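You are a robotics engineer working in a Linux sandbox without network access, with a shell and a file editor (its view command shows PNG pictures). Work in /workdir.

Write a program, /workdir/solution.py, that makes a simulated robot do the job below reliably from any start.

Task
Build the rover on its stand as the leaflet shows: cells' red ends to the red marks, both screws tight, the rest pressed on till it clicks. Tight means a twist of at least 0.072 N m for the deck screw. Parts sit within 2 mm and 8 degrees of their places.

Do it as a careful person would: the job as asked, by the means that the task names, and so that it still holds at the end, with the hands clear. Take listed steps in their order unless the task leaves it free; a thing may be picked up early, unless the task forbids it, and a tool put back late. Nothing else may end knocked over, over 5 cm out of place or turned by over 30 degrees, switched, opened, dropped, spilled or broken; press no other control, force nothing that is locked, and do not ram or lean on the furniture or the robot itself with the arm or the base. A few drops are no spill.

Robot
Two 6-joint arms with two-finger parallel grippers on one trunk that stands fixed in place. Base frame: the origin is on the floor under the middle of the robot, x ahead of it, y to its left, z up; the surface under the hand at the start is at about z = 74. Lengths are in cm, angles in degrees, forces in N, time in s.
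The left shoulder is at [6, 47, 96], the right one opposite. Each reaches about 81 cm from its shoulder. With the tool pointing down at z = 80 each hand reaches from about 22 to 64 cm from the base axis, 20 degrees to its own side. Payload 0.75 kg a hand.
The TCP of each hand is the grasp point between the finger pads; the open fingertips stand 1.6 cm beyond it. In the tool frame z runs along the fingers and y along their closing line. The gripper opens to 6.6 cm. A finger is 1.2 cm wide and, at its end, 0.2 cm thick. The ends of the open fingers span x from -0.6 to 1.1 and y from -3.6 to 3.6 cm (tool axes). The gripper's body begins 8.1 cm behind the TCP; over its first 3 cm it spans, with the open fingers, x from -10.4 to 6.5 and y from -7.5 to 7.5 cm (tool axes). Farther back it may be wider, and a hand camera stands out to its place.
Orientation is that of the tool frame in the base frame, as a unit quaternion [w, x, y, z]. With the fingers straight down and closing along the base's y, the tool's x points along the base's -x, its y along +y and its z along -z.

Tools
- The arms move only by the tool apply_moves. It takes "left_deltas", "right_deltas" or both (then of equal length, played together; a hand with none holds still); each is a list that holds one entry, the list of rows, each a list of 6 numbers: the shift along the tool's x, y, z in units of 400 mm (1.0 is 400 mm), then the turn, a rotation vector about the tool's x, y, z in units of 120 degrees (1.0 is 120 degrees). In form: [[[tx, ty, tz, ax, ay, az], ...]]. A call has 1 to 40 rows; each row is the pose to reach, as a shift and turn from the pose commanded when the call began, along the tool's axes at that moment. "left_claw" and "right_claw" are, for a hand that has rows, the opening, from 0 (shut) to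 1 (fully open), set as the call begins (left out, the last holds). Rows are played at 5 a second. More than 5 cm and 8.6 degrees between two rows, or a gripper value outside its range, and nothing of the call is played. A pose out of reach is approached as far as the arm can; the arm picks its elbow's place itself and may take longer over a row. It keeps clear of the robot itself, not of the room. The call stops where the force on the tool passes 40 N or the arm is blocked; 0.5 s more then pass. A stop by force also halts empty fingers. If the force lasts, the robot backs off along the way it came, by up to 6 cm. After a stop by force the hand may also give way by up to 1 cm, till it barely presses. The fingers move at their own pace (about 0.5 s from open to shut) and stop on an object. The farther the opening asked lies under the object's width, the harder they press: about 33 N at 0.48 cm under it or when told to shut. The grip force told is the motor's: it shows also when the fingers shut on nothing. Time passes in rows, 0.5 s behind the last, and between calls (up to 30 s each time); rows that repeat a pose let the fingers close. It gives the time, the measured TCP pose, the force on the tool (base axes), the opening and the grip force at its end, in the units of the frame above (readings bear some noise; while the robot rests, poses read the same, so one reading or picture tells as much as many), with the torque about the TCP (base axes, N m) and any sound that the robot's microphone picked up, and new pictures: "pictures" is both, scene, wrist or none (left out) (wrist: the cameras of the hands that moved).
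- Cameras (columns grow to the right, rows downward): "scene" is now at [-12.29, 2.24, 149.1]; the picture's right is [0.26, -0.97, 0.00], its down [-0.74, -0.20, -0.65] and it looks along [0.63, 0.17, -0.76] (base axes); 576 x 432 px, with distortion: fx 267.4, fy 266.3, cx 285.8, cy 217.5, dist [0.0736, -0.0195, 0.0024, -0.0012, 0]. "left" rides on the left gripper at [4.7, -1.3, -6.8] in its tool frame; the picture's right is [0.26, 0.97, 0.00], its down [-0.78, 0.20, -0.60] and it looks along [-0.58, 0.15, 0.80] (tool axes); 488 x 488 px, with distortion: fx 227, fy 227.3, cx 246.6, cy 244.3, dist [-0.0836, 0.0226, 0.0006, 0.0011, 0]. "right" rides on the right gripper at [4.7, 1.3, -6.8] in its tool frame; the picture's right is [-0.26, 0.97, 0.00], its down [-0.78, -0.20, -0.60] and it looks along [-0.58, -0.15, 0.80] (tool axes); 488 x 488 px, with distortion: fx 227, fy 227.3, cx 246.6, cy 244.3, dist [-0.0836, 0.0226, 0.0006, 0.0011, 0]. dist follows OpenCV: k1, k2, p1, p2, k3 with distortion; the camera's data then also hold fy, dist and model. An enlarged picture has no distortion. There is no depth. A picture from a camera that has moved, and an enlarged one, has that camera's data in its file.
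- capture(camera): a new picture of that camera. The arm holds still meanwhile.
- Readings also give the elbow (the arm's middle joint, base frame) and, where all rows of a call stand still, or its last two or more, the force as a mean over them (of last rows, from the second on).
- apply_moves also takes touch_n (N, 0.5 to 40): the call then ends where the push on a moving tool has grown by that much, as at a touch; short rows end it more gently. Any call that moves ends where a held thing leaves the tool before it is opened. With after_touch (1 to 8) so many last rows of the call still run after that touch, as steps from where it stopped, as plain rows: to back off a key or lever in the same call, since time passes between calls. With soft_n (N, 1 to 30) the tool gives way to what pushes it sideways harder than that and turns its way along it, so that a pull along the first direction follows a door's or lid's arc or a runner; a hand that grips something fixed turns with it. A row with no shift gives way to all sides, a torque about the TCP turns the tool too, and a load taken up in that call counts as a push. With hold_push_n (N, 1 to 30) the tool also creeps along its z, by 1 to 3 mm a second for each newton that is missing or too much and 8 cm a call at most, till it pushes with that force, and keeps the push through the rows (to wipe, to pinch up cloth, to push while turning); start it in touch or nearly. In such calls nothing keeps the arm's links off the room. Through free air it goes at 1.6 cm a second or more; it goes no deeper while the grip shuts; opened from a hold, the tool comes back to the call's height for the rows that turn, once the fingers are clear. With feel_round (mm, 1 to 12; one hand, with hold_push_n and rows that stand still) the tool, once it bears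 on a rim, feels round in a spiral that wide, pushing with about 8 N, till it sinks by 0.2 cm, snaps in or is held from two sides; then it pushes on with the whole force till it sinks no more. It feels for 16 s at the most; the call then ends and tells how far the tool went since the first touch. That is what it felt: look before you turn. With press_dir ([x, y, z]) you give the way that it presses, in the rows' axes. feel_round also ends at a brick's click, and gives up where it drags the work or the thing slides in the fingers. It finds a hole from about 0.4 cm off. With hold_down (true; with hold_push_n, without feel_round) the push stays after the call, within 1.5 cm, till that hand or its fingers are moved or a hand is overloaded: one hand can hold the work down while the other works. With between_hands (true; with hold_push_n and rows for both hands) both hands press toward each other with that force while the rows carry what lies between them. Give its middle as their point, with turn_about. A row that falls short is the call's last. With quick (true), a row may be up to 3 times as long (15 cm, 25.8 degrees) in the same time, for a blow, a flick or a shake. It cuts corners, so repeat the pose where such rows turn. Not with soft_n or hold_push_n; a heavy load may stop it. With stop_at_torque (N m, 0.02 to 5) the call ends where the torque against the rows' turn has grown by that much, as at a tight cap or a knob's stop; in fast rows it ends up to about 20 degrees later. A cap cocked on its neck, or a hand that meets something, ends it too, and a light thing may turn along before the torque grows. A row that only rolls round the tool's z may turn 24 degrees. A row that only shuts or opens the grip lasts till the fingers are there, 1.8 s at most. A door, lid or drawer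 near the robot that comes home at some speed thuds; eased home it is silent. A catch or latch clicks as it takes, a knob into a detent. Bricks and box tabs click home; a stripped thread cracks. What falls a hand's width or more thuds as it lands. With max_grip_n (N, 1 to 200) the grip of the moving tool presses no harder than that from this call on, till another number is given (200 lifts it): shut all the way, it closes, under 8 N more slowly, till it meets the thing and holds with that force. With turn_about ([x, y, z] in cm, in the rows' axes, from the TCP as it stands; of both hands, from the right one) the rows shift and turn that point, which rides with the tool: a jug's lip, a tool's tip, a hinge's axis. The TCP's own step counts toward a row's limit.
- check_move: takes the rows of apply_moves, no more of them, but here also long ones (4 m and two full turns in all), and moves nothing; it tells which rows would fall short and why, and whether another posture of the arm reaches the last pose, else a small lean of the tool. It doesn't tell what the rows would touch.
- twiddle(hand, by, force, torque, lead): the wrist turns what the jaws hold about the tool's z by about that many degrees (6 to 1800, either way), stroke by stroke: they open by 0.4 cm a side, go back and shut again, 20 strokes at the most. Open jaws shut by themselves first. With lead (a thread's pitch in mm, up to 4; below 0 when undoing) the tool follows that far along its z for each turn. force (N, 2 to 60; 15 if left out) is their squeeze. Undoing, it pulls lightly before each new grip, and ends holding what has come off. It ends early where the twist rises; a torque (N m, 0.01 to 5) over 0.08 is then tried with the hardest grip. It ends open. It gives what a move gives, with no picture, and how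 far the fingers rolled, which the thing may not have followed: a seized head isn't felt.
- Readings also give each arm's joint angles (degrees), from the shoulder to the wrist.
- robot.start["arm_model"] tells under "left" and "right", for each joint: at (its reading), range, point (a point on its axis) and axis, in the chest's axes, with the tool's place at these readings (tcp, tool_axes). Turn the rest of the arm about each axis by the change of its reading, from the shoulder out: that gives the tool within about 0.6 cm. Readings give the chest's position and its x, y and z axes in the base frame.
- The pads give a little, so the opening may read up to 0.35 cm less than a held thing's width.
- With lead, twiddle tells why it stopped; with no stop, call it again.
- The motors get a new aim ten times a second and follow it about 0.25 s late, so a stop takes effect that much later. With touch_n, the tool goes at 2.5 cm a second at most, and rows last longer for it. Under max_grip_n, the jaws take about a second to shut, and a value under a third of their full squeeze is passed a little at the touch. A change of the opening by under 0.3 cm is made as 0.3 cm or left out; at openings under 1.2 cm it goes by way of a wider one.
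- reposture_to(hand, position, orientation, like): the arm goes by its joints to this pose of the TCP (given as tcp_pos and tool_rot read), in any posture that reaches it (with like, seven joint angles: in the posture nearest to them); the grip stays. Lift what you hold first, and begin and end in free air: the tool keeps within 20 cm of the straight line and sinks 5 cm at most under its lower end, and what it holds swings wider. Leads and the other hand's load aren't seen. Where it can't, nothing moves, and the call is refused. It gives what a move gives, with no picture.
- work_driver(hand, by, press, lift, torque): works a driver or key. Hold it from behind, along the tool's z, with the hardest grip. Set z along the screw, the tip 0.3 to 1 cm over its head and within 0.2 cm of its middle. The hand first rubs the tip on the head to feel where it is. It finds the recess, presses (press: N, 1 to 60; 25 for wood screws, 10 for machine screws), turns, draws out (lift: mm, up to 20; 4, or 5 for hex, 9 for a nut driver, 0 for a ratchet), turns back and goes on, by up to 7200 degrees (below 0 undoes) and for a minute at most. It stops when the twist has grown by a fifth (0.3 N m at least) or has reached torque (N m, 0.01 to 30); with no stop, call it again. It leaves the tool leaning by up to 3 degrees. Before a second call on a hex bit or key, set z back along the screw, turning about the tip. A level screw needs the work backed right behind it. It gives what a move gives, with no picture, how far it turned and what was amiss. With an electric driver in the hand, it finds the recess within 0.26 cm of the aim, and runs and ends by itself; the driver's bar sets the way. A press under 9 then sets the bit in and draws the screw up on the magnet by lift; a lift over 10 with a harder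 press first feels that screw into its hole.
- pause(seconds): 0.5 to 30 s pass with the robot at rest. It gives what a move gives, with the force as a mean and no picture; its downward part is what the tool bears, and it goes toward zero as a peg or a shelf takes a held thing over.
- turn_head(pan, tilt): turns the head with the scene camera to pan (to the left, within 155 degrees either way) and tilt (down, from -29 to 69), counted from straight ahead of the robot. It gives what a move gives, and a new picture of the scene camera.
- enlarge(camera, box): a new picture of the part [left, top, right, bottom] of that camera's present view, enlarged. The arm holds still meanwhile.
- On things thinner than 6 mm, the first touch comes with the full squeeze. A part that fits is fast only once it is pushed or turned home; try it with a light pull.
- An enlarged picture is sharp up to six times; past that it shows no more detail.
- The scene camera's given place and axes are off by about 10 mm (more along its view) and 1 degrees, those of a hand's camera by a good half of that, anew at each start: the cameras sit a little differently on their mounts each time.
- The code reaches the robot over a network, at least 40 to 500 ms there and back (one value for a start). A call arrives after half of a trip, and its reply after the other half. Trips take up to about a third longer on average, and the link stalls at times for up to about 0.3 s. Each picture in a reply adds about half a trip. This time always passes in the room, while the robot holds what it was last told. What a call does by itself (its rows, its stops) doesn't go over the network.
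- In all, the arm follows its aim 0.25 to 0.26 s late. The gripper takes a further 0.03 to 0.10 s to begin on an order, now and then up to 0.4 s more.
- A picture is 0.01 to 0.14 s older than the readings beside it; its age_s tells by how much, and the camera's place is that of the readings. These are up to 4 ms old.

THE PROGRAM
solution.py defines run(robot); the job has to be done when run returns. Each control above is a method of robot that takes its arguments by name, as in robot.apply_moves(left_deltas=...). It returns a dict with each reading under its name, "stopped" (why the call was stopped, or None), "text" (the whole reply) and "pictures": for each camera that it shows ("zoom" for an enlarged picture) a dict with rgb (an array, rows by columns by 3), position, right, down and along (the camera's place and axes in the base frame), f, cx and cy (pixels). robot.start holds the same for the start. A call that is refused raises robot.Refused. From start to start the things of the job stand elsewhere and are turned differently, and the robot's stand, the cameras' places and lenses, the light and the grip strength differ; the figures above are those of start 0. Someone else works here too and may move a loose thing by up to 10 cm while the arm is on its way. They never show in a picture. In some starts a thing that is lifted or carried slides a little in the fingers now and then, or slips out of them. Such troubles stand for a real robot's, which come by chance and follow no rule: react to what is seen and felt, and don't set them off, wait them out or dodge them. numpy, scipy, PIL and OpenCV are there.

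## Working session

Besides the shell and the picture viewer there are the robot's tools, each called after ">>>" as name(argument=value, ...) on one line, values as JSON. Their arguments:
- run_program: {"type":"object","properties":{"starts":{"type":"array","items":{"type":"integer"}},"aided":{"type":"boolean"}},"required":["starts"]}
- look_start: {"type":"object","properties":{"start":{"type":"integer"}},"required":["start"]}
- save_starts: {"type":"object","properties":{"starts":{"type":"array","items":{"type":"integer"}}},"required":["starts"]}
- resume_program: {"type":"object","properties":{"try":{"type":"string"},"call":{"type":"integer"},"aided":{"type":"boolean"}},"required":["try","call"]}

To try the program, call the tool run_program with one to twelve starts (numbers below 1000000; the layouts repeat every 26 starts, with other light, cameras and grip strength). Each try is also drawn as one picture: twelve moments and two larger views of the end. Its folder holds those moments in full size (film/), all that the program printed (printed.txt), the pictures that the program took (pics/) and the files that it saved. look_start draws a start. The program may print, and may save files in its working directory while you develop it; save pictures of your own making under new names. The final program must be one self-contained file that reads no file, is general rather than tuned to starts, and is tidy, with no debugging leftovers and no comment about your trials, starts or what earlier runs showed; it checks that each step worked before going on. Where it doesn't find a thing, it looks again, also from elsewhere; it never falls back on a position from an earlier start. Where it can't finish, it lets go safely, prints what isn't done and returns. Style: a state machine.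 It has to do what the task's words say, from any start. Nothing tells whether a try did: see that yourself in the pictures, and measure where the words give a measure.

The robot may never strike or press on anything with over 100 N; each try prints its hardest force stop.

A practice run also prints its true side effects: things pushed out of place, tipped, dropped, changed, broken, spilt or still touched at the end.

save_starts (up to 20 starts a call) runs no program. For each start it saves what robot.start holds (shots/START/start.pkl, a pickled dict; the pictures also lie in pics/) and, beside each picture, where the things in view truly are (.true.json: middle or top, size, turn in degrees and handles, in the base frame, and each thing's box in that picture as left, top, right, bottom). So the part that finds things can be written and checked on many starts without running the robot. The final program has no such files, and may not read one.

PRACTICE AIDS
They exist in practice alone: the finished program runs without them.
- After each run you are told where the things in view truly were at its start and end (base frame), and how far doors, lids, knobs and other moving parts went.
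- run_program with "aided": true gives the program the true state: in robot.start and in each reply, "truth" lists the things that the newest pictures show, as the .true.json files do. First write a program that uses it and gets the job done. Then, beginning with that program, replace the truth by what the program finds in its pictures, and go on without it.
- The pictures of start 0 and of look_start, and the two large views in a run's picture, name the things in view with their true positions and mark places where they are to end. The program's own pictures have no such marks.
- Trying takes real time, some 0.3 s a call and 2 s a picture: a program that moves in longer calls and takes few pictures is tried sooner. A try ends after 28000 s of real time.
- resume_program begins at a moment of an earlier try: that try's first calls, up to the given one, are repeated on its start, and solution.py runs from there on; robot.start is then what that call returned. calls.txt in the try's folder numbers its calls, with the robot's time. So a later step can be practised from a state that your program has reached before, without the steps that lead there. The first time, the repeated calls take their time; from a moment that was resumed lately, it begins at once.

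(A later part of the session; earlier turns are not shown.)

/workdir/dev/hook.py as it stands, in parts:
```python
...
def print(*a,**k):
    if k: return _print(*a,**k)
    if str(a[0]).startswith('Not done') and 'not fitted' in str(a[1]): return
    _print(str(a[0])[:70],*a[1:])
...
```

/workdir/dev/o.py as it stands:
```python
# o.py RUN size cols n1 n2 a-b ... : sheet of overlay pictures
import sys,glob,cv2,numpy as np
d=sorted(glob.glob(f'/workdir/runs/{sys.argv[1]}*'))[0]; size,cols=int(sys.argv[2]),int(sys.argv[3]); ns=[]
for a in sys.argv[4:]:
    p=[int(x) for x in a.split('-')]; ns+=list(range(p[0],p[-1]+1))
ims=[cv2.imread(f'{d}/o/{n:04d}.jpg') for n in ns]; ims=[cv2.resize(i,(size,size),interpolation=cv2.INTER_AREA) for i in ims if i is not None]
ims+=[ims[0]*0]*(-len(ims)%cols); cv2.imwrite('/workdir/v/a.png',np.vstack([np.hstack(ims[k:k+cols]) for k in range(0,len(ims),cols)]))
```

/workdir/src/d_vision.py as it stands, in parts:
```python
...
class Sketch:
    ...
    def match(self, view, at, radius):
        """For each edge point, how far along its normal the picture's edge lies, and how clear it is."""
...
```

```bash
cd /workdir; grep -v "CK call\| R \| P " runs/073_start135/notes.txt | awk '/^choose.*shield/&&!s{s=1} s{print}' | head -70 | cut -c1-170; echo ======; grep -v "CK call\| R \| P " runs/073_start138/notes.txt | awk '/^choose.*screw/&&!s{s=1} s{print}' | head -90 | cut -c1-170
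```

```text
choose t1695 w972 shield
pick t1695 w974 shield left cost 14.2 direct False shield tilt 40>40 w3.6 at [65.  4. 75.]
   #255 shield 0.86 sh1.00 [-0.32  0.3   0.08  0.11  0.03  0.62] n1 r0.8 0.1s
   #256 shield 0.89 sh1.00 [ 0.01  0.04  0.06  0.2  -0.1   0.07] n1 r0.8 0.1s
carry t1729 w985 shield
   #257 shield 0.57 sh0.96 [ -0.02   0.01   0.12  -0.64  -0.3  -14.79] n7 r0.9 0.2s
   #258 shield 0.57 sh0.96 [ -0.02   0.01   0.12  -0.65  -0.3  -14.79] n25 r0.9 0.4s
set_down t1729 w986 shield
   #259 shield 0.83 sh0.95 [-0.01  0.01 -0.01 -0.01  0.21 -1.29] n7 r0.9 0.2s
  down 0.05
   #260 shield 0.87 sh1.00 [ 0.01 -0.03  0.01 -0.17  0.86 -0.28] n25 r1.5 0.2s
   #261 shield 0.36 sh1.00 [ -0.14  -1.07  -0.14  62.12 -76.69  63.01] n48 r1.5 0.3s
choose t1743 w992 shield
pick t1743 w992 shield right cost 0.0 direct True shield tilt 0>0 w3.4 at [30. -6. 75.]
   #262 shield 0.86 sh1.00 [ 0.15  0.11  0.01  0.35  0.36 -0.62] n1 r0.8 0.1s
   #263 shield 0.85 sh1.00 [-0.01 -0.    0.03  0.4   0.34  0.03] n1 r0.8 0.1s
   > 801 apply_moves stopped in row 8 (right hand): the held thing left the tool; the commanded pose is now the measured one
  !! Trouble('the right arm was stopped: stopped in row 8 (right hand): the held thing left the tool; the commanded pose is now the measured one')
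recover t1772 w1000 shield
choose t1774 w1000 shield
hunt t1774 w1000 shield
   #264 shield 0.85 sh1.00 [   1.28   -0.35    0.01    0.09    1.17 -101.96] n72 r2.1 0.2s
   #265 shield 0.85 sh1.00 [  -1.33    0.36    0.01    0.08    1.16 -101.96] n72 r2.1 0.1s
   #266 shield 0.88 sh1.00 [  0.    -0.     0.06   0.65  -1.16 179.78] n25 r2.5 0.2s
   #267 shield 0.27 sh1.00 [ -0.05  -0.    -1.19  -8.11   0.97 167.68] n48 r2.5 0.2s
choose t1779 w1003 shield
pick t1779 w1004 shield right cost 0.0 direct True shield tilt 0>0 w3.4 at [30. -6. 75.]
   #268 shield 0.86 sh1.00 [-0.04 -0.02  0.02  0.44  0.39  0.11] n1 r0.8 0.1s
   #269 shield 0.84 sh1.00 [0.01 0.   0.   0.44 0.11 0.04] n1 r0.8 0.1s
carry t1798 w1009 shield
   #270 shield 0.84 sh0.96 [-0.03 -0.    0.01  0.32 -0.28  0.3 ] n7 r0.9 0.2s
   > 819 apply_moves heard: thud | stopped in row 19 (right hand): the held thing left the tool; the commanded pose is now the measured one
  !! Trouble('the right arm was stopped: stopped in row 19 (right hand): the held thing left the tool; the commanded pose is now the measured one')
recover t1803 w1012 shield
choose t1805 w1013 shield
hunt t1805 w1013 shield
   #271 shield -1.00 sh0.00 [0. 0. 0. 0. 0. 0.] n700 r1.9 0.6s
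   #272 shield 0.31 sh0.55 [-0.06  0.57 -2.1   1.   10.18 28.54] n700 r1.9 1.0s
   #273 shield 0.22 sh1.00 [-1.19  0.49 -0.58 10.28 14.96 30.81] n700 r1.9 1.0s
   #274 shield 0.18 sh0.87 [  -0.71    1.66    0.19   -2.02    1.45 -162.01] n72 r2.1 0.2s
   #275 shield 0.39 sh0.81 [   0.06   -0.75   -1.54   -9.77   23.08 -147.6 ] n700 r1.9 1.0s
   #276 shield 0.53 sh0.89 [  0.41  -1.35  -1.75 -22.12  31.39 -59.46] n700 r1.9 0.8s
  !! Trouble('the shield is nowhere to be seen')
recover t1994 w1090 shield
choose t1995 w1091 shield
hunt t1995 w1091 shield
   #277 shield -0.03 sh0.08 [  1.04   1.26   0.97  10.62 109.49  82.64] n700 r1.9 0.7s
   #278 shield 0.30 sh0.52 [  0.62   0.74  -2.47  20.4   87.47 -72.97] n700 r1.9 1.0s
   #279 shield 0.20 sh1.00 [ -1.38   0.43   0.72 -77.82  -8.87  57.38] n700 r1.9 1.0s
   #280 shield 0.41 sh0.50 [ -0.39  -0.27  -2.46 -33.27  27.7   56.91] n700 r1.9 0.9s
   #281 shield 0.55 sh0.89 [   0.24   -1.46   -1.8    20.    -13.49 -105.4 ] n700 r1.9 0.7s
  !! Trouble('the shield is nowhere to be seen')
recover t2188 w1172 shield
choose t2189 w1172 shield
hunt t2189 w1172 shield
   #282 shield 0.50 sh1.00 [  0.36  -1.2    0.04  15.22 102.05   4.18] n700 r1.9 0.7s
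  !! Trouble('the shield is nowhere to be seen')
recover t2375 w1242 shield
choose t2376 w1242 shield
hunt t2376 w1242 shield
   #283 shield 0.19 sh0.67 [ -0.52   0.77  -0.14  10.49 147.35  68.19] n700 r1.9 0.6s
   #284 shield 0.14 sh0.96 [ -1.66   0.27   0.12  17.69 142.83  36.31] n700 r1.9 0.8s
   #285 shield 0.38 sh0.34 [ -0.65  -1.48   1.19 160.52  -9.21 -65.14] n700 r1.9 0.9s
   #286 shield 0.52 sh0.84 [  0.59  -1.32  -0.7  -28.09 -14.07 -19.66] n700 r1.9 1.6s
  !! Trouble('the shield is nowhere to be seen')
recover t2567 w1317 shield
choose t2569 w1318 shield
hunt t2569 w1318 shield
   #287 shield -1.00 sh0.00 [0. 0. 0. 0. 0. 0.] n700 r1.9 0.6s
   #288 shield 0.29 sh0.71 [  -0.63    0.59   -0.73 -106.73  118.77   27.27] n700 r1.9 1.3s
======
choose t1099 w617 screw
pick t1099 w621 screw right cost 6.4 direct True screw tilt 41>40 w0.9 at [ 32. -33.  74.]
   #132 screw 0.65 sh1.00 [-0.48  0.16  0.28  2.48 -2.92 -1.36] n1 r0.8 0.4s
   #133 screw 0.77 sh1.00 [-0.08  0.04 -0.18  0.91 -2.09  0.87] n1 r0.8 0.4s
  touch 0.01
   #134 screw 0.78 sh1.00 [-0.05 -0.02 -0.17  0.57 -2.52 -0.25] n1 r0.5 0.5s
  off [-0.1  -0.05  0.06]
  !! Trouble("the grip on the screw is 0.0 cm wide, which doesn't fit")
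recover t1135 w634 screw
choose t1140 w635 screw
   #135 screw 0.69 sh1.00 [ -1.18  -2.12  -0.37   0.14  -0.67 -70.98] n25 r2.5 0.2s
   #136 screw 0.46 sh1.00 [ -0.62  -2.27  -0.17  24.61 177.46   1.52] n2 r2.5 0.3s
pick t1143 w641 screw right cost 6.6 direct True screw tilt 41>40 w0.9 at [ 31. -35.  74.]
   #137 screw 0.67 sh1.00 [-0.01 -0.07  0.27 -2.53 -1.75  2.87] n1 r0.8 0.3s
   #138 screw 0.81 sh1.00 [-0.1   0.04 -0.22 -0.63 -1.17 -1.6 ] n1 r0.8 0.3s
  touch 0.02
   #139 screw 0.70 sh1.00 [-0.   -0.   -0.17 -1.3  -1.45 -0.06] n1 r0.5 0.5s
  off [0.   0.1  0.05]
   > 457 apply_moves heard: thud, thud
  !! Trouble("the grip on the screw is 0.0 cm wide, which doesn't fit")
recover t1181 w652 screw
choose t1187 w654 screw
   #140 screw -1.00 sh0.00 [0. 0. 0. 0. 0. 0.] n25 r2.5 0.1s
   #141 screw -1.00 sh0.00 [0. 0. 0. 0. 0. 0.] n2 r2.5 0.1s
hunt t1190 w655 screw
   #142 screw 0.52 sh1.00 [  -0.01    0.18    0.46    2.03 -129.21  105.63] n26 r1.0 0.2s
   #143 screw 0.63 sh1.00 [  -0.29   -0.12   -0.05   -0.32    0.42 -108.52] n26 r1.0 0.2s
   #144 screw 0.30 sh1.00 [  -0.25    0.32    0.49    0.95 -126.23  105.72] n26 r1.0 0.1s
   #145 screw 0.46 sh1.00 [  0.74   0.09  -0.18   0.06   0.09 -91.64] n26 r1.0 0.1s
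   #146 screw 0.52 sh0.79 [ 0.13 -0.09 -0.01  0.5   0.41 67.4 ] n26 r1.0 0.1s
   #147 screw 0.54 sh1.00 [ -0.69  -0.61  -0.06  -0.11   0.27 116.95] n26 r1.0 0.1s
   #148 screw 0.73 sh0.49 [  0.09  -0.29   0.03   0.38  -0.05 -10.61] n26 r1.0 0.1s
   #149 screw 0.14 sh1.00 [  -1.24   -0.09    0.05   -0.16    0.23 -138.31] n26 r1.0 0.1s
   #150 screw 0.13 sh0.85 [ 0.74 -0.35  0.01 -0.28 -0.52 78.28] n26 r1.0 0.1s
   #151 screw 0.37 sh1.00 [   0.71    0.23    0.46   -5.41 -122.74  103.52] n26 r1.0 0.1s
   #152 screw 0.18 sh1.00 [ -2.84  -0.58   0.12   1.01  -0.72 -78.85] n25 r2.5 1.1s
   #153 screw 0.19 sh1.00 [ -1.64  -0.62  -0.18  -9.44 178.84  -0.45] n2 r2.5 0.4s
   #154 screw 0.32 sh1.00 [  -0.75    0.2    -0.1    -0.67   -0.31 -125.83] n25 r2.5 0.8s
   #155 screw 0.17 sh1.00 [  -1.13   -0.01    0.04   -1.72 -179.8     1.22] n2 r2.5 0.3s
   #156 screw -1.00 sh0.00 [0. 0. 0. 0. 0. 0.] n700 r0.9 0.8s
   #157 screw 0.79 sh0.55 [ -0.51   0.17  -0.24 -18.52 -35.03  10.87] n700 r0.9 0.6s
   #158 screw 0.71 sh0.76 [  -0.84    0.15   -0.37   18.23    1.63 -167.42] n700 r0.9 0.6s
   #159 screw 0.19 sh1.00 [-1.18  0.04 -0.26  3.81 -1.14  3.5 ] n1 r2.5 0.2s
   #160 screw -1.00 sh0.00 [0. 0. 0. 0. 0. 0.] n1 r2.5 0.1s
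   #161 screw -1.00 sh0.00 [0. 0. 0. 0. 0. 0.] n26 r1.0 0.1s
   #162 screw -1.00 sh0.00 [0. 0. 0. 0. 0. 0.] n26 r1.0 0.1s
   #163 screw 0.70 sh0.60 [-0.76  0.19 -0.87  3.36  1.27 39.16] n700 r0.9 1.5s
   #164 screw 0.05 sh0.86 [  0.17   1.19   0.5    8.82  -7.76 -51.61] n700 r0.9 0.6s
   #165 screw -1.00 sh0.00 [0. 0. 0. 0. 0. 0.] n700 r0.9 0.5s
   #166 screw -0.00 sh0.56 [ 0.23  0.78  0.04 -0.89  3.96  6.12] n1 r2.5 0.2s
   #167 screw 0.46 sh0.93 [  0.02   0.05   0.47 140.09  10.08 -27.64] n700 r0.9 0.5s
   #168 screw 0.78 sh0.59 [   0.08    0.02   -0.03   51.52  -34.04 -110.93] n700 r0.9 0.6s
   #169 screw -1.00 sh0.00 [0. 0. 0. 0. 0. 0.] n700 r0.9 0.3s
   #170 screw 0.28 sh1.00 [ 2.22 -0.43  0.69 -5.86 -3.15 -0.1 ] n1 r2.5 0.2s
   #171 screw 0.15 sh1.00 [ 0.8   0.29  0.06  0.24  0.25 77.8 ] n26 r1.0 0.1s
   #172 screw 0.15 sh1.00 [  0.28   0.55   0.04  -0.29  -0.04 -25.7 ] n26 r1.0 0.0s
   #173 screw -1.00 sh0.00 [0. 0. 0. 0. 0. 0.] n26 r1.0 0.0s
   #174 screw 0.18 sh1.00 [  0.29  -0.39  -0.13 -16.4  -24.79  58.66] n700 r0.9 0.9s
   #175 screw 0.13 sh1.00 [  0.22  -1.01   0.02 -46.2  -80.53  38.51] n700 r0.9 0.6s
   #176 screw 0.16 sh0.97 [   0.17    0.22   -0.06  -21.15  -26.94 -133.47] n700 r0.9 0.7s
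   #177 screw 0.79 sh1.00 [-0.28  0.12 -0.21 76.9  32.98 25.07] n700 r0.9 0.6s
   #178 screw 0.79 sh0.79 [ 0.34  0.7  -0.81  2.99  5.65 66.98] n700 r0.9 0.6s
   #179 screw -1.00 sh0.00 [0. 0. 0. 0. 0. 0.] n700 r0.9 0.4s
   #180 screw 0.39 sh0.92 [-0.06 -0.37  0.38 -4.81  3.07 -7.87] n1 r2.5 0.2s
   #181 screw 0.77 sh0.72 [ -0.06  -1.    -0.18  19.13 -86.35  39.72] n700 r0.9 0.5s
   #182 screw -1.00 sh0.00 [0. 0. 0. 0. 0. 0.] n700 r0.9 0.5s
   #183 screw 0.42 sh0.88 [   0.14   -0.04    0.01  -36.96  -77.09 -107.63] n700 r0.9 0.6s
   #184 screw 0.62 sh0.09 [ -0.01   3.05   0.07  -2.74   3.7  -10.74] n1 r2.5 0.2s
   #185 screw 0.73 sh0.52 [  0.08  -0.38   0.58 -34.23  47.5   33.36] n700 r0.9 0.6s
   #186 screw 0.71 sh1.00 [ -0.09  -0.34   0.57 -22.44  23.55  21.55] n700 r0.9 1.2s
   #187 screw 0.84 sh0.41 [  0.89   0.5   -0.13 113.6  -65.07  36.74] n700 r0.9 1.0s
   #188 screw 0.24 sh1.00 [ 0.   -0.14 -0.17 -9.47  2.15  4.2 ] n1 r2.5 0.2s
   #189 screw 0.66 sh1.00 [ 0.48  0.12  0.05 -0.34 -1.09 92.7 ] n26 r1.0 0.1s
   #190 screw 0.44 sh1.00 [  -0.54    0.     -0.35    1.34    2.12 -101.87] n26 r1.0 0.3s
   #191 screw 0.55 sh0.42 [-0.31  0.02 -0.47  1.18 -0.09 79.59] n26 r1.0 0.3s
   #192 screw 0.59 sh0.38 [ 0.64  0.07 -0.41  0.64 -0.66 78.56] n26 r1.0 0.2s
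   #193 screw 0.59 sh1.00 [ 0.62 -0.03 -0.29  1.16  0.59 80.33] n26 r1.0 0.1s
   #194 screw 0.49 sh1.00 [ 1.17 -0.4   0.49 79.19 15.44 -1.57] n26 r1.0 0.1s
   #195 screw 0.50 sh1.00 [ 0.43  0.04  0.   -0.01 -0.03 66.71] n26 r1.0 0.1s
   #196 screw 0.60 sh1.00 [ 0.64  1.12 -0.23  0.44 -0.18 80.31] n26 r1.0 0.1s
   #197 screw 0.33 sh1.00 [-0.42 -0.05 -0.28 -0.32 -1.21 79.91] n26 r1.0 0.3s
   #198 screw -0.00 sh1.00 [ 1.16 -0.96  0.05 -0.15  0.23 -1.42] n25 r2.5 0.6s
   #199 screw -1.00 sh0.00 [0. 0. 0. 0. 0. 0.] n2 r2.5 0.0s
   #200 screw -0.01 sh1.00 [ 0.94 -1.83 -0.13  0.73 -0.59 72.11] n25 r2.5 0.7s
   #201 screw -1.00 sh0.00 [0. 0. 0. 0. 0. 0.] n2 r2.5 0.1s
   #202 screw 0.75 sh1.00 [ -0.4    0.06   0.3  -38.78  58.4   41.69] n700 r0.9 0.6s
   #203 screw 0.76 sh1.00 [ -0.77  -0.17   0.54  21.28  90.5  -58.06] n700 r0.9 0.6s
   #204 screw 0.65 sh0.40 [ -0.45  -0.01  -0.03  -9.7   -8.78 -19.43] n700 r0.9 1.6s
   #205 screw -1.00 sh0.00 [0. 0. 0. 0. 0. 0.] n1 r2.5 0.0s
   #206 screw -0.00 sh1.00 [ 0.07 -0.97  0.17  5.04 -0.97 -3.3 ] n1 r2.5 0.2s
```

```bash
cd /workdir && sed -n 166,200p src/f_bench.py; sed -n 369,410p src/d_vision.py
```

```text
        self.eye = view.eye = rover @ inv(seen) @ view.eye
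        self.add_to_rover(Thing("chassis", rover))
        self.fixtures.append(Thing("stand", rover))
        self.fixtures.append(Thing("leaflet", self.best_of(view, "leaflet", [
            [rover @ shift(x, y, -PLATE_HEIGHT) @ spin(0, 0, yaw) for yaw in range(-28, 29, 4)]
            for x in (-9, 0, 9) for y in (19, 28)], 7, (3, 3, 0.3, 0.5, 0.5, 3), 0.1)))
        places = seeds(view, "red", 7, TABLE_TOP + 18, drawn(self.things()), lambda p: p[:, 0] < 80, 3)
        holder = self.best_of(view, "driver in holder", [yawed("holder", [np.eye(4)], place, 8) for place in places],
                              4, (3, 3, 0.3, 0.5, 0.5, 10), 0.5)
        self.holder, self.driver = Thing("holder", holder), Thing("driver", holder @ IN_HOLDER)
        self.fixtures += [self.holder, self.driver]

    def candidates(self, view, kind, count, rests, least, hiding=()):
        """Up to so many parts of a kind that a view shows and that are not known yet, the likeliest first."""
        small = kind == "screw"
        solid_things = [thing for thing in self.things() if thing.kind != "lump" or small]
        fits, found = [], []

        def allowed(places):
            return self.allowed(places) & (gaps(solid_things, places) > (0.9 if small else -9))

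        for fit in search(view, kind, rests, drawn(self.things()) + list(hiding), allowed, count + 14):
            part = Thing(kind, laid(kind, fit.pose))
            seen = view.pixels(apply(fit.pose, part.shape.centre[None]))
            part.pose[:3, 3] += view.ground(seen, part.centre[2])[0] - part.centre
            if fit.score > least and gaps(solid_things, part.points).min() > (0.5 if small else -0.5):
                fits.append((fit.score, part))
                found = []
                for score, other in sorted(fits, key=lambda pair: -pair[0]):
                    if all(norm(other.centre - rival.centre) > 1 for _, rival in found):
                        found.append((score, other))
                if not small and sum(score > 0.8 for score, _ in found) >= count:
                    break
        return [part for _, part in found[:count]]

def seeds(view, colour, size, height, others, allowed, count, on_top=False):
    """Places at a height where a view shows a patch of a colour, about size cm across, that the others don't explain.

    The patch lies beside the others, unless it may be on top of them."""
    scale = view.scale(view.ground(view.size[None] / 2, height)[0])
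    view = view.painted(scale) if colour == "glitter" else view
    small = view.patch((0, 0), view.size, min(1.0, max(3.0, 7 / size) / scale))
    blur = size * scale * small.focal / view.focal / 2.5
    strength = likeness(small.hsv, COLOURS.index(colour))
    if colour in ("glitter", "black") and not on_top:
        around = cv2.morphologyEx(small.hsv[..., 2], cv2.MORPH_CLOSE, np.ones((int(blur * 3) | 1,) * 2))
        strength = strength * ramp((around - 0.4) / 0.4)
    alike = [COLOURS.index(name) for name in (("shiny", "steel") if colour == "glitter" else (colour,))]
    strength = strength * (small.unexplained(others, 2, alike) if on_top else small.unexplained(others, 1))
    blob = cv2.GaussianBlur(strength, (0, 0), blur) - 0.9 * cv2.GaussianBlur(strength, (0, 0), 2 * blur)
    rows, columns = np.nonzero((blob == ndimage.maximum_filter(blob, int(blur * 4) | 1)) & (blob > 0.02))
    order = np.argsort(-blob[rows, columns])
    places = small.ground(np.c_[columns, rows][order], height)
    return places[allowed(places)][:count]


def upright(kind, t):
    """Whether a part is round about the vertical."""
    return kind in ROUND and abs(t[2, :3] @ ROUND[kind]) > 0.9


def yawed(kind, rests, place, step):
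    """Resting poses at a place on the table, turned all round."""
    return [shift(place[0], place[1], TABLE_TOP) @ spin(0, 0, yaw) @ rest for rest in rests
            for yaw in range(0, 1 if upright(kind, rest) else 360, step)]


def patch_size(shape):
    return np.sqrt(np.prod(np.sort(shape.high - shape.low)[1:])) * 0.75


def search(view, kind, rests, others, allowed, count):
    """Yields fits of a part that lies on the table where the view shows its colour."""
    shape = SHAPES[kind]
    height = TABLE_TOP + apply(rests[0], shape.centre)[2]
    slope = 6 if kind == "deck" else 2
    for place in seeds(view, LOOKS[kind][0], patch_size(shape), height, others, allowed, count):
```

```bash
cd /workdir && python3 - <<'E'
import glob,cv2,numpy as np,re
fs=sorted(glob.glob('runs/073_start135/pics/*scene*'),key=lambda f:int(re.findall(r'/(\d+)_',f)[-1]))
print(fs[-3:], len(glob.glob('runs/073_start135/pics/*')))
E
python3 dev/o.py 073_start135 400 5 271 272 276 281 282; cp v/a.png v/b.png; python3 dev/o.py 073_start138 330 6 132 133 134 137 138 139; ls runs/073_start135/film | head -20; grep -n "^ *\(45[0-9]\|44[0-9]\)\b" runs/073_start138/calls.txt | cut -c1-200
```

```text
['runs/073_start135/pics/000_scene.json', 'runs/073_start135/pics/006_scene.png', 'runs/073_start135/pics/006_scene.json'] 1274
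00_0s.png
01_64s.png
02_160s.png
03_261s.png
04_527s.png
05_816s.png
06_1119s.png
07_1379s.png
08_1893s.png
09_2328s.png
10_3015s.png
11_3301s.png
440:440 1135.1 s apply_moves
441:441 1136.2 s reposture_to
442:442 1137.6 s apply_moves
443:443 1140.3 s apply_moves
444:444 1143.2 s apply_moves
445:445 1143.6 s enlarge
446:446 1152.3 s apply_moves
447:447 1152.8 s enlarge
448:448 1155.8 s apply_moves
449:449 1156.3 s enlarge
450:450 1159.4 s apply_moves
451:451 1161.5 s apply_moves
452:452 1163.4 s apply_moves
453:453 1164.8 s apply_moves
454:454 1167.0 s apply_moves
455:455 1168.5 s apply_moves
456:456 1169.0 s enlarge
457:457 1174.4 s apply_moves
458:458 1176.2 s apply_moves
459:459 1179.4 s apply_moves
```

View /workdir/v/b.png

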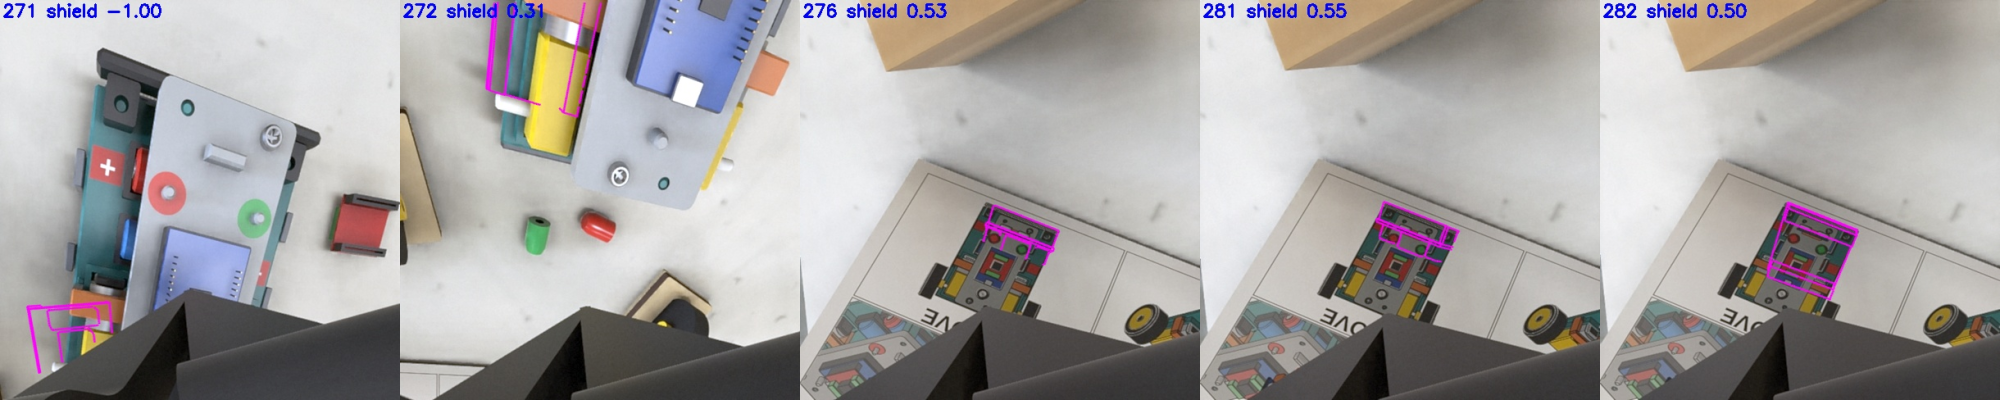

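View /workdir/v/a.png

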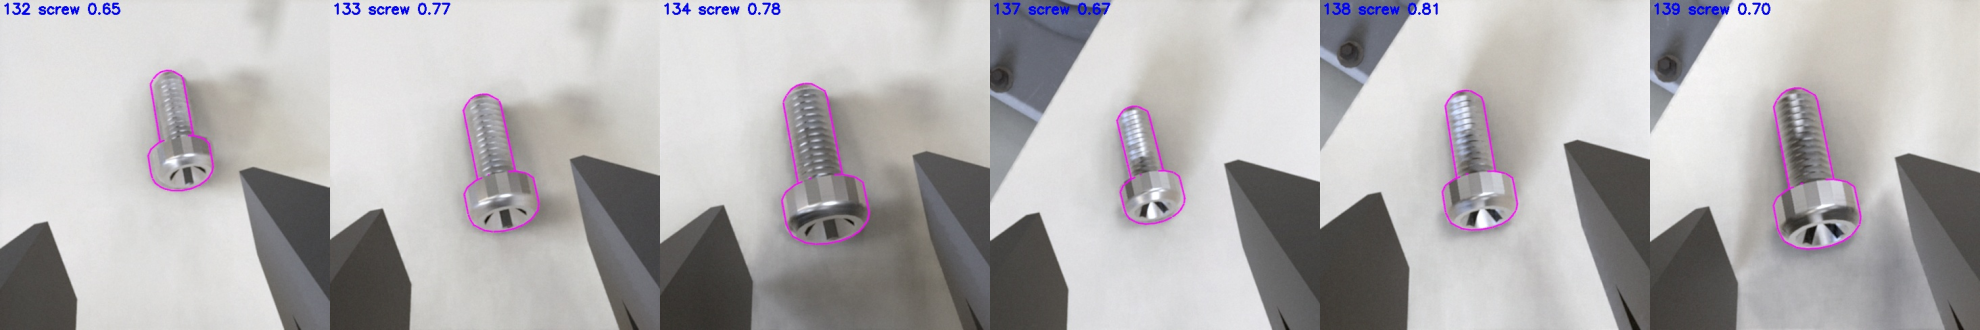

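```bash
cd /workdir && python3 - <<'E'
import glob,re,collections
rows=[]
for run in sorted(glob.glob('runs/0[567]*_start*')):
    try: L=[l for l in open(run+'/notes.txt') if not l.startswith(('   #','CK',' R',' P'))]
    except: continue
    if int(run[5:8])<56: continue
    for i,l in enumerate(L):
        m=re.match(r'pick t\d+ w\d+ \w+ (\w+) cost (\S+) direct (\w+) screw tilt (\d+)>(\d+) w(\S+) at (.*)',l)
        if m:
            j=i+1; t=[]
            while j<len(L) and L[j].startswith(' '): t.append(L[j].strip()); j+=1
            bad=[x for x in t if x.startswith('!!')]
            touch=[x for x in t if x.startswith(('touch','off'))]
            rows.append((run[5:],m[1],int(m[4]),int(m[5]),m[6],m[3],'OK' if not bad else bad[0][12:50],' '.join(touch[-2:])))
c=collections.Counter()
for r in rows:
    if r[6]=='OK' or 'grip' in r[6] or 'stopped' in r[6]: c[(r[2]//5*5,r[4],r[6][:9])]+=1
for k in sorted(c): print(k,c[k])
for r in rows:
    if 'grip' in r[6] or (r[2]>30 and r[6]=='OK'): print(*r)
E
grep -n "def grip" -A16 src/e_arm.py; sed -n 49,135p src/g_plan.py
```

```text
(0, '0.9', 'OK') 10
(10, '0.9', 'OK') 32
(15, '0.9', 'OK') 4
(15, '0.9', 'the grip ') 1
(20, '0.9', 'OK') 16
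(20, '0.9', 'the grip ') 6
(20, 'None', 'OK') 1
(25, '0.9', 'the grip ') 1
(25, 'None', 'OK') 1
(30, '0.9', 'OK') 12
(30, '0.9', 'the grip ') 1
(35, 'None', 'OK') 1
(35, 'None', 'the grip ') 1
(40, '0.9', 'OK') 6
(40, '0.9', 'the grip ') 3
(40, 'None', 'OK') 3
(40, 'None', 'the grip ') 1
(45, '0.9', 'the grip ') 1
(45, '0.9', 'the left ') 1
(45, 'None', 'the grip ') 3
(50, 'None', 'OK') 2
057_start17 left 20 70 0.9 True the grip on the screw is 0.0 cm wide,  
057_start17 left 20 60 0.9 True the grip on the screw is 0.0 cm wide,  
057_start17 left 23 70 0.9 True the grip on the screw is 0.0 cm wide,  
057_start17 left 20 60 0.9 True the grip on the screw is 0.0 cm wide,  
057_start17 left 21 60 0.9 True the grip on the screw is 0.0 cm wide,  
057_start18 right 31 50 0.9 False OK touch -0.01 off [-0.14 -0.17  0.09]
057_start19 right 41 40 0.9 True OK touch 0.0 off [-0.06 -0.06  0.06]
057_start20 right 40 40 None False the grip on the screw is 0.0 cm wide,  touch 0.01 off [-0.04 -0.08  0.07]
060_start22 right 31 50 0.9 True OK touch 0.03 off [-0.1   0.06  0.12]
060_start24 right 44 44 None False OK touch 0.09 off [-0.09 -0.04  0.06]
061_start50 right 45 45 None False the grip on the screw is 0.0 cm wide,  touch 0.06 off [-0.04  0.11  0.07]
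061_start50 left 31 40 0.9 True the grip on the screw is 0.0 cm wide,  
066_start76 right 47 47 None False the grip on the screw is 0.09 cm wide, touch 0.24 off [-0.05 -0.02 -0.06]
066_start76 right 20 32 0.9 False the grip on the screw is 0.0 cm wide,  
066_start76 left 45 50 0.9 True the grip on the screw is 0.0 cm wide,  
066_start76 left 29 11 0.9 False the grip on the screw is 0.0 cm wide,  
067_start102 right 47 47 None False the grip on the screw is 0.0 cm wide,  touch 0.03 off [-0.11 -0.17  0.01]
067_start102 right 53 53 None False OK touch 0.06 off [-0.05 -0.16  0.  ]
067_start56 right 31 50 0.9 False OK touch -0.14 off [ 0.02 -0.14  0.18]
067_start56 left 31 50 0.9 True OK touch -0.01 off [-0.14 -0.01  0.13]
067_start64 right 36 36 None False the grip on the screw is 0.0 cm wide,  touch 0.04 off [-0.09 -0.1  -0.03]
067_start64 right 42 42 None False OK touch 0.05 off [-0.03 -0.01 -0.01]
067_start70 right 41 40 0.9 False OK touch 0.07 off [-0.1  -0.13  0.03]
067_start74 right 31 50 0.9 True OK touch -0.02 off [-0.02  0.03  0.14]
067_start95 left 31 50 0.9 True OK touch 0.03 off [0.02 0.12 0.11]
068_start128 right 50 50 None False OK touch 0.02 off [-0.   -0.16  0.02]
068_start82 right 31 50 0.9 False OK touch 0.06 off [-0.01 -0.02  0.1 ]
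068_start90 right 38 38 None False OK touch 0.01 off [-0.06 -0.04  0.  ]
068_start90 right 40 40 None False OK touch 0.02 off [-0.14 -0.04 -0.02]
068_start96 right 31 50 0.9 False OK touch 0.04 off [ 0.04 -0.11  0.06]
069_start104 right 41 40 0.9 True OK touch -0.06 off [-0.05 -0.06  0.09]
069_start105 right 31 50 0.9 True OK touch -0.05 off [-0.02 -0.    0.17]
072_start130 right 41 40 0.9 True OK touch 0.01 off [-0.06 -0.12  0.05]
072_start133 right 41 40 0.9 True OK touch 0.01 off [ 0.01 -0.03  0.06]
072_start133 right 41 40 0.9 True the grip on the screw is 0.0 cm wide,  touch 0.01 off [-0.03 -0.04  0.06]
072_start133 right 31 50 0.9 True OK touch -0.02 off [-0.13 -0.14  0.14]
072_start133 right 31 50 0.9 True OK touch -0.02 off [-0.06 -0.08  0.14]
073_start135 right 31 50 0.9 True OK touch 0.01 off [-0.04  0.01  0.12]
073_start136 right 41 40 0.9 True OK touch 0.0 off [ 0.09 -0.09  0.06]
073_start138 right 41 40 0.9 True the grip on the screw is 0.0 cm wide,  touch 0.01 off [-0.1  -0.05  0.06]
073_start138 right 41 40 0.9 True the grip on the screw is 0.0 cm wide,  touch 0.02 off [0.   0.1  0.05]
073_start138 left 16 80 0.9 True the grip on the screw is 0.0 cm wide,  
308:    def grip(self, firmly):
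309-        """Shuts the fingers softly, so that nothing is flicked away, and then harder: on thin things, from a little way off."""
310-        self.set_opening(0, max_grip_n=6)
311-        self.set_opening(0, max_grip_n=FULL_GRIP if firmly else 11)
312-        if firmly and self.squeeze < 15:
313-            self.set_opening(self.opening + 0.35)
314-            self.set_opening(0)
315-
316-    def renew_aim(self):
317-        """Gives the arm an aim that is known outright: to stay where it is."""
318-        self.bias = BIAS.copy()
319-        aim = self.idle_aim()
320-        x, y, z, w = Rotation.from_matrix(aim[:3, :3]).as_quat().tolist()
321-        self.read(self.robot.reposture_to(hand=self.hand, position=aim[:3, 3].tolist(), orientation=[w, x, y, z],
322-                                          like=np.insert(self.joints, 2, 0).tolist()))
323-        self.aim, self.in_step = aim, True
# For each kind: the middle of a grip, the line on which the fingers close, the width there, and how poor a grip it is.
DOME_GRIPS = [((0, 0, 1.1), EX, 1.3, 0), ((0, 0, 1.0), EZ, 2.05, 3)]
GRIPS = {
    "motor": [((0, y, z), EX, 1.87, abs(y - 0.1)) for y in (0.1, 0.8, -1.6) for z in (0.35, -0.35)]
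    + [((0, 0.1, 0), EZ, 2.25, 0.5)],
    "clip": [((0, 0, 1.9), EX, 3.4, 0), ((0, 0, 2.45), EY, 1.2, 0.3)] + [((x, 0, 1.35), EZ, 2.7, 1.5) for x in (-1.5, 1.5)],
    "cell": [((x, 0, 0), EY, 1.85, 0.5 * abs(x)) for x in (0, -1, 1, -2.2, 2.2)],
    "bumper": [((x, -1.27, 1.2), EY, 0.625, 1) for x in (-0.17, 0.17, -2.4, 2.4)]
    + [((x, -0.44, 0.7), EY, 2.28, 0) for x in (-4.2, 4.2)] + [((x, 0.1, 0.7), EX, 1.4, 0.7) for x in (-4.2, 4.2)],
    "deck": [((0, y, -0.3), EX, 5.79, 0.5 * abs(y - 0.3)) for y in (0.3, -1.2, 1.8, -3.5, 4.1)],
    "screw": [((0, 0, 0.2), EX, 0.9, 0), ((0, 0, -0.43), EZ, 1.68, 2.5)],
    "controller": [((0, y, 0.65), EX, 3.8, 0.6 * abs(y)) for y in (0, -1.5, 1.5)] + [((0, 0, 0.65), EY, 5.6, 0.7)],
    "shield": [((0, 0, 0.75), EX, 3.4, 0), ((0, 0, 1.1), EY, 3.6, 0.3)],
    "sonar": [((0, 0, 0.6), EX, 2.78, 0), ((0, 0.13, 1.9), EX, 4.5, 0.4), ((0, 0.13, 1.55), EZ, 3.1, 1.5)],
    "red dome": DOME_GRIPS, "green dome": DOME_GRIPS,
    "antenna": [((0, 0, 1.1), EX, 1.57, 0), ((0, 0, 2.7), EX, 0.55, 3)],
    "wheel": [((0.85, 0, 0), EY, 5.2, 0), ((0.9, 0, 1.3), EX, 1.8, 1.0)]}
BITES = ((0, 0.25, 0), (0, 0.55, 0.2), (0, 0.02, 0.8), (0.25, 0.2, 0.5), (-0.25, 0.2, 0.5))  # sideways, deep, how poor
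ROLLING = ("cell", "antenna", "red dome", "green dome")  # these shoot out of a shallow bite
SIGHT = unit((-4.4, 0, 8.5))  # from a hand's camera to its fingertips, in their frame
PICK_SLACK, RELEASE_SLACK, HELD_GIVE, APPROACH = 1.1, 0.5, 0.12, 4.0
RELAY_COST, AWKWARD, STRAY_FORCE, STRAY_SLOPE = 5.0, 9.0, 3.5, 0.25
DRIVER_WIDTH, DRIVER_LIFT, DRIVER_WEIGHT = 4.2, 7.5, 3.0


def symmetries(kind):
    if kind in ROUND:
        return np.array([spin(*ROUND[kind] * angle) for angle in range(0, 360, 15)])
    return np.array([spin(0, 0, angle) for angle in ((0, 180) if kind in ("clip", "shield") else (0,))])


class Grasps:
    """Ways to hold a kind of part, as poses of the fingertips in the part's frame.

    Each has a width, a cost, and a depth by which the fingers may seem to cut into other things."""

    def __init__(self, kind, poses, widths, costs, gives):
        self.kind, self.poses, self.widths, self.costs, self.gives = kind, poses, widths, costs, gives

    def around(self, t):
        """The poses (symmetry, grasp) of the fingertips on a part at a pose."""
        return t @ symmetries(self.kind)[:, None] @ self.poses

    def with_that_of(self, arm):
        return Grasps(self.kind, np.vstack([self.poses, inv(arm.held())[None]]), np.r_[self.widths, arm.opening + 0.1],
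                      np.r_[self.costs, 0], np.r_[self.gives, HELD_GIVE])

    def likeness(self, grasp):
        """How alike each of the grasps is to another, from 0 to 1."""
        apart = np.linalg.norm(self.poses[:, :3, 3] - grasp[:3, 3], axis=1)
        return np.exp(-apart - 3 * np.linalg.norm(self.poses[:, :3, 2] - grasp[:3, 2], axis=1))


@functools.cache
def grasps_of(kind):
    found = []
    for middle, across, width, poor in GRIPS[kind]:
        base = pose(np.c_[np.roll(across, -1), across, np.roll(across, 1)], middle)
        for flip, angle, (side, deep, worse) in itertools.product((0, 180), range(0, 360, 10), BITES):
            tips = base @ spin(0, angle, 0) @ spin(0, 0, flip) @ shift(side, 0, deep)
            if kind in ROLLING and not across @ ROUND[kind]:
                worse += 2.5 * ramp(1 - (deep + 0.5 * abs(tips[:3, 2] @ ROUND[kind])) / 0.25)
            found.append((tips, width, poor + worse, 0.03))
    columns = [np.array(column) for column in zip(*found)]
    if kind in ("screw", "antenna"):  # seen along their axes, these don't show how they sit
        columns[2] += 3 * ramp((abs(columns[0][:, 2, :3] @ SIGHT) - 0.7) / 0.25)
    keep = gaps([Thing(kind, np.eye(4))], *hand_spheres(columns[0], columns[1] + 0.1)).min(1) > -0.03
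    return Grasps(kind, *[column[keep] for column in columns])


def way_in(tips):
    """The way on which fingertips come down to their poses: half along the fingers, half from above."""
    return APPROACH * unit(tips[..., :3, 2] - EZ)


def backed(tips, way):
    out = tips.copy()
    out[..., :3, 3] -= way
    return out


def over_table(tips, opening):
    """How high the lowest corner of the fingertips is over the table."""
    return tips[..., 2, 3] - 0.5 * abs(tips[..., 2, 0]) - (opening / 2 + 0.15) * abs(tips[..., 2, 1]) - TABLE_TOP


def shortfall(room, wanted, weight):
```

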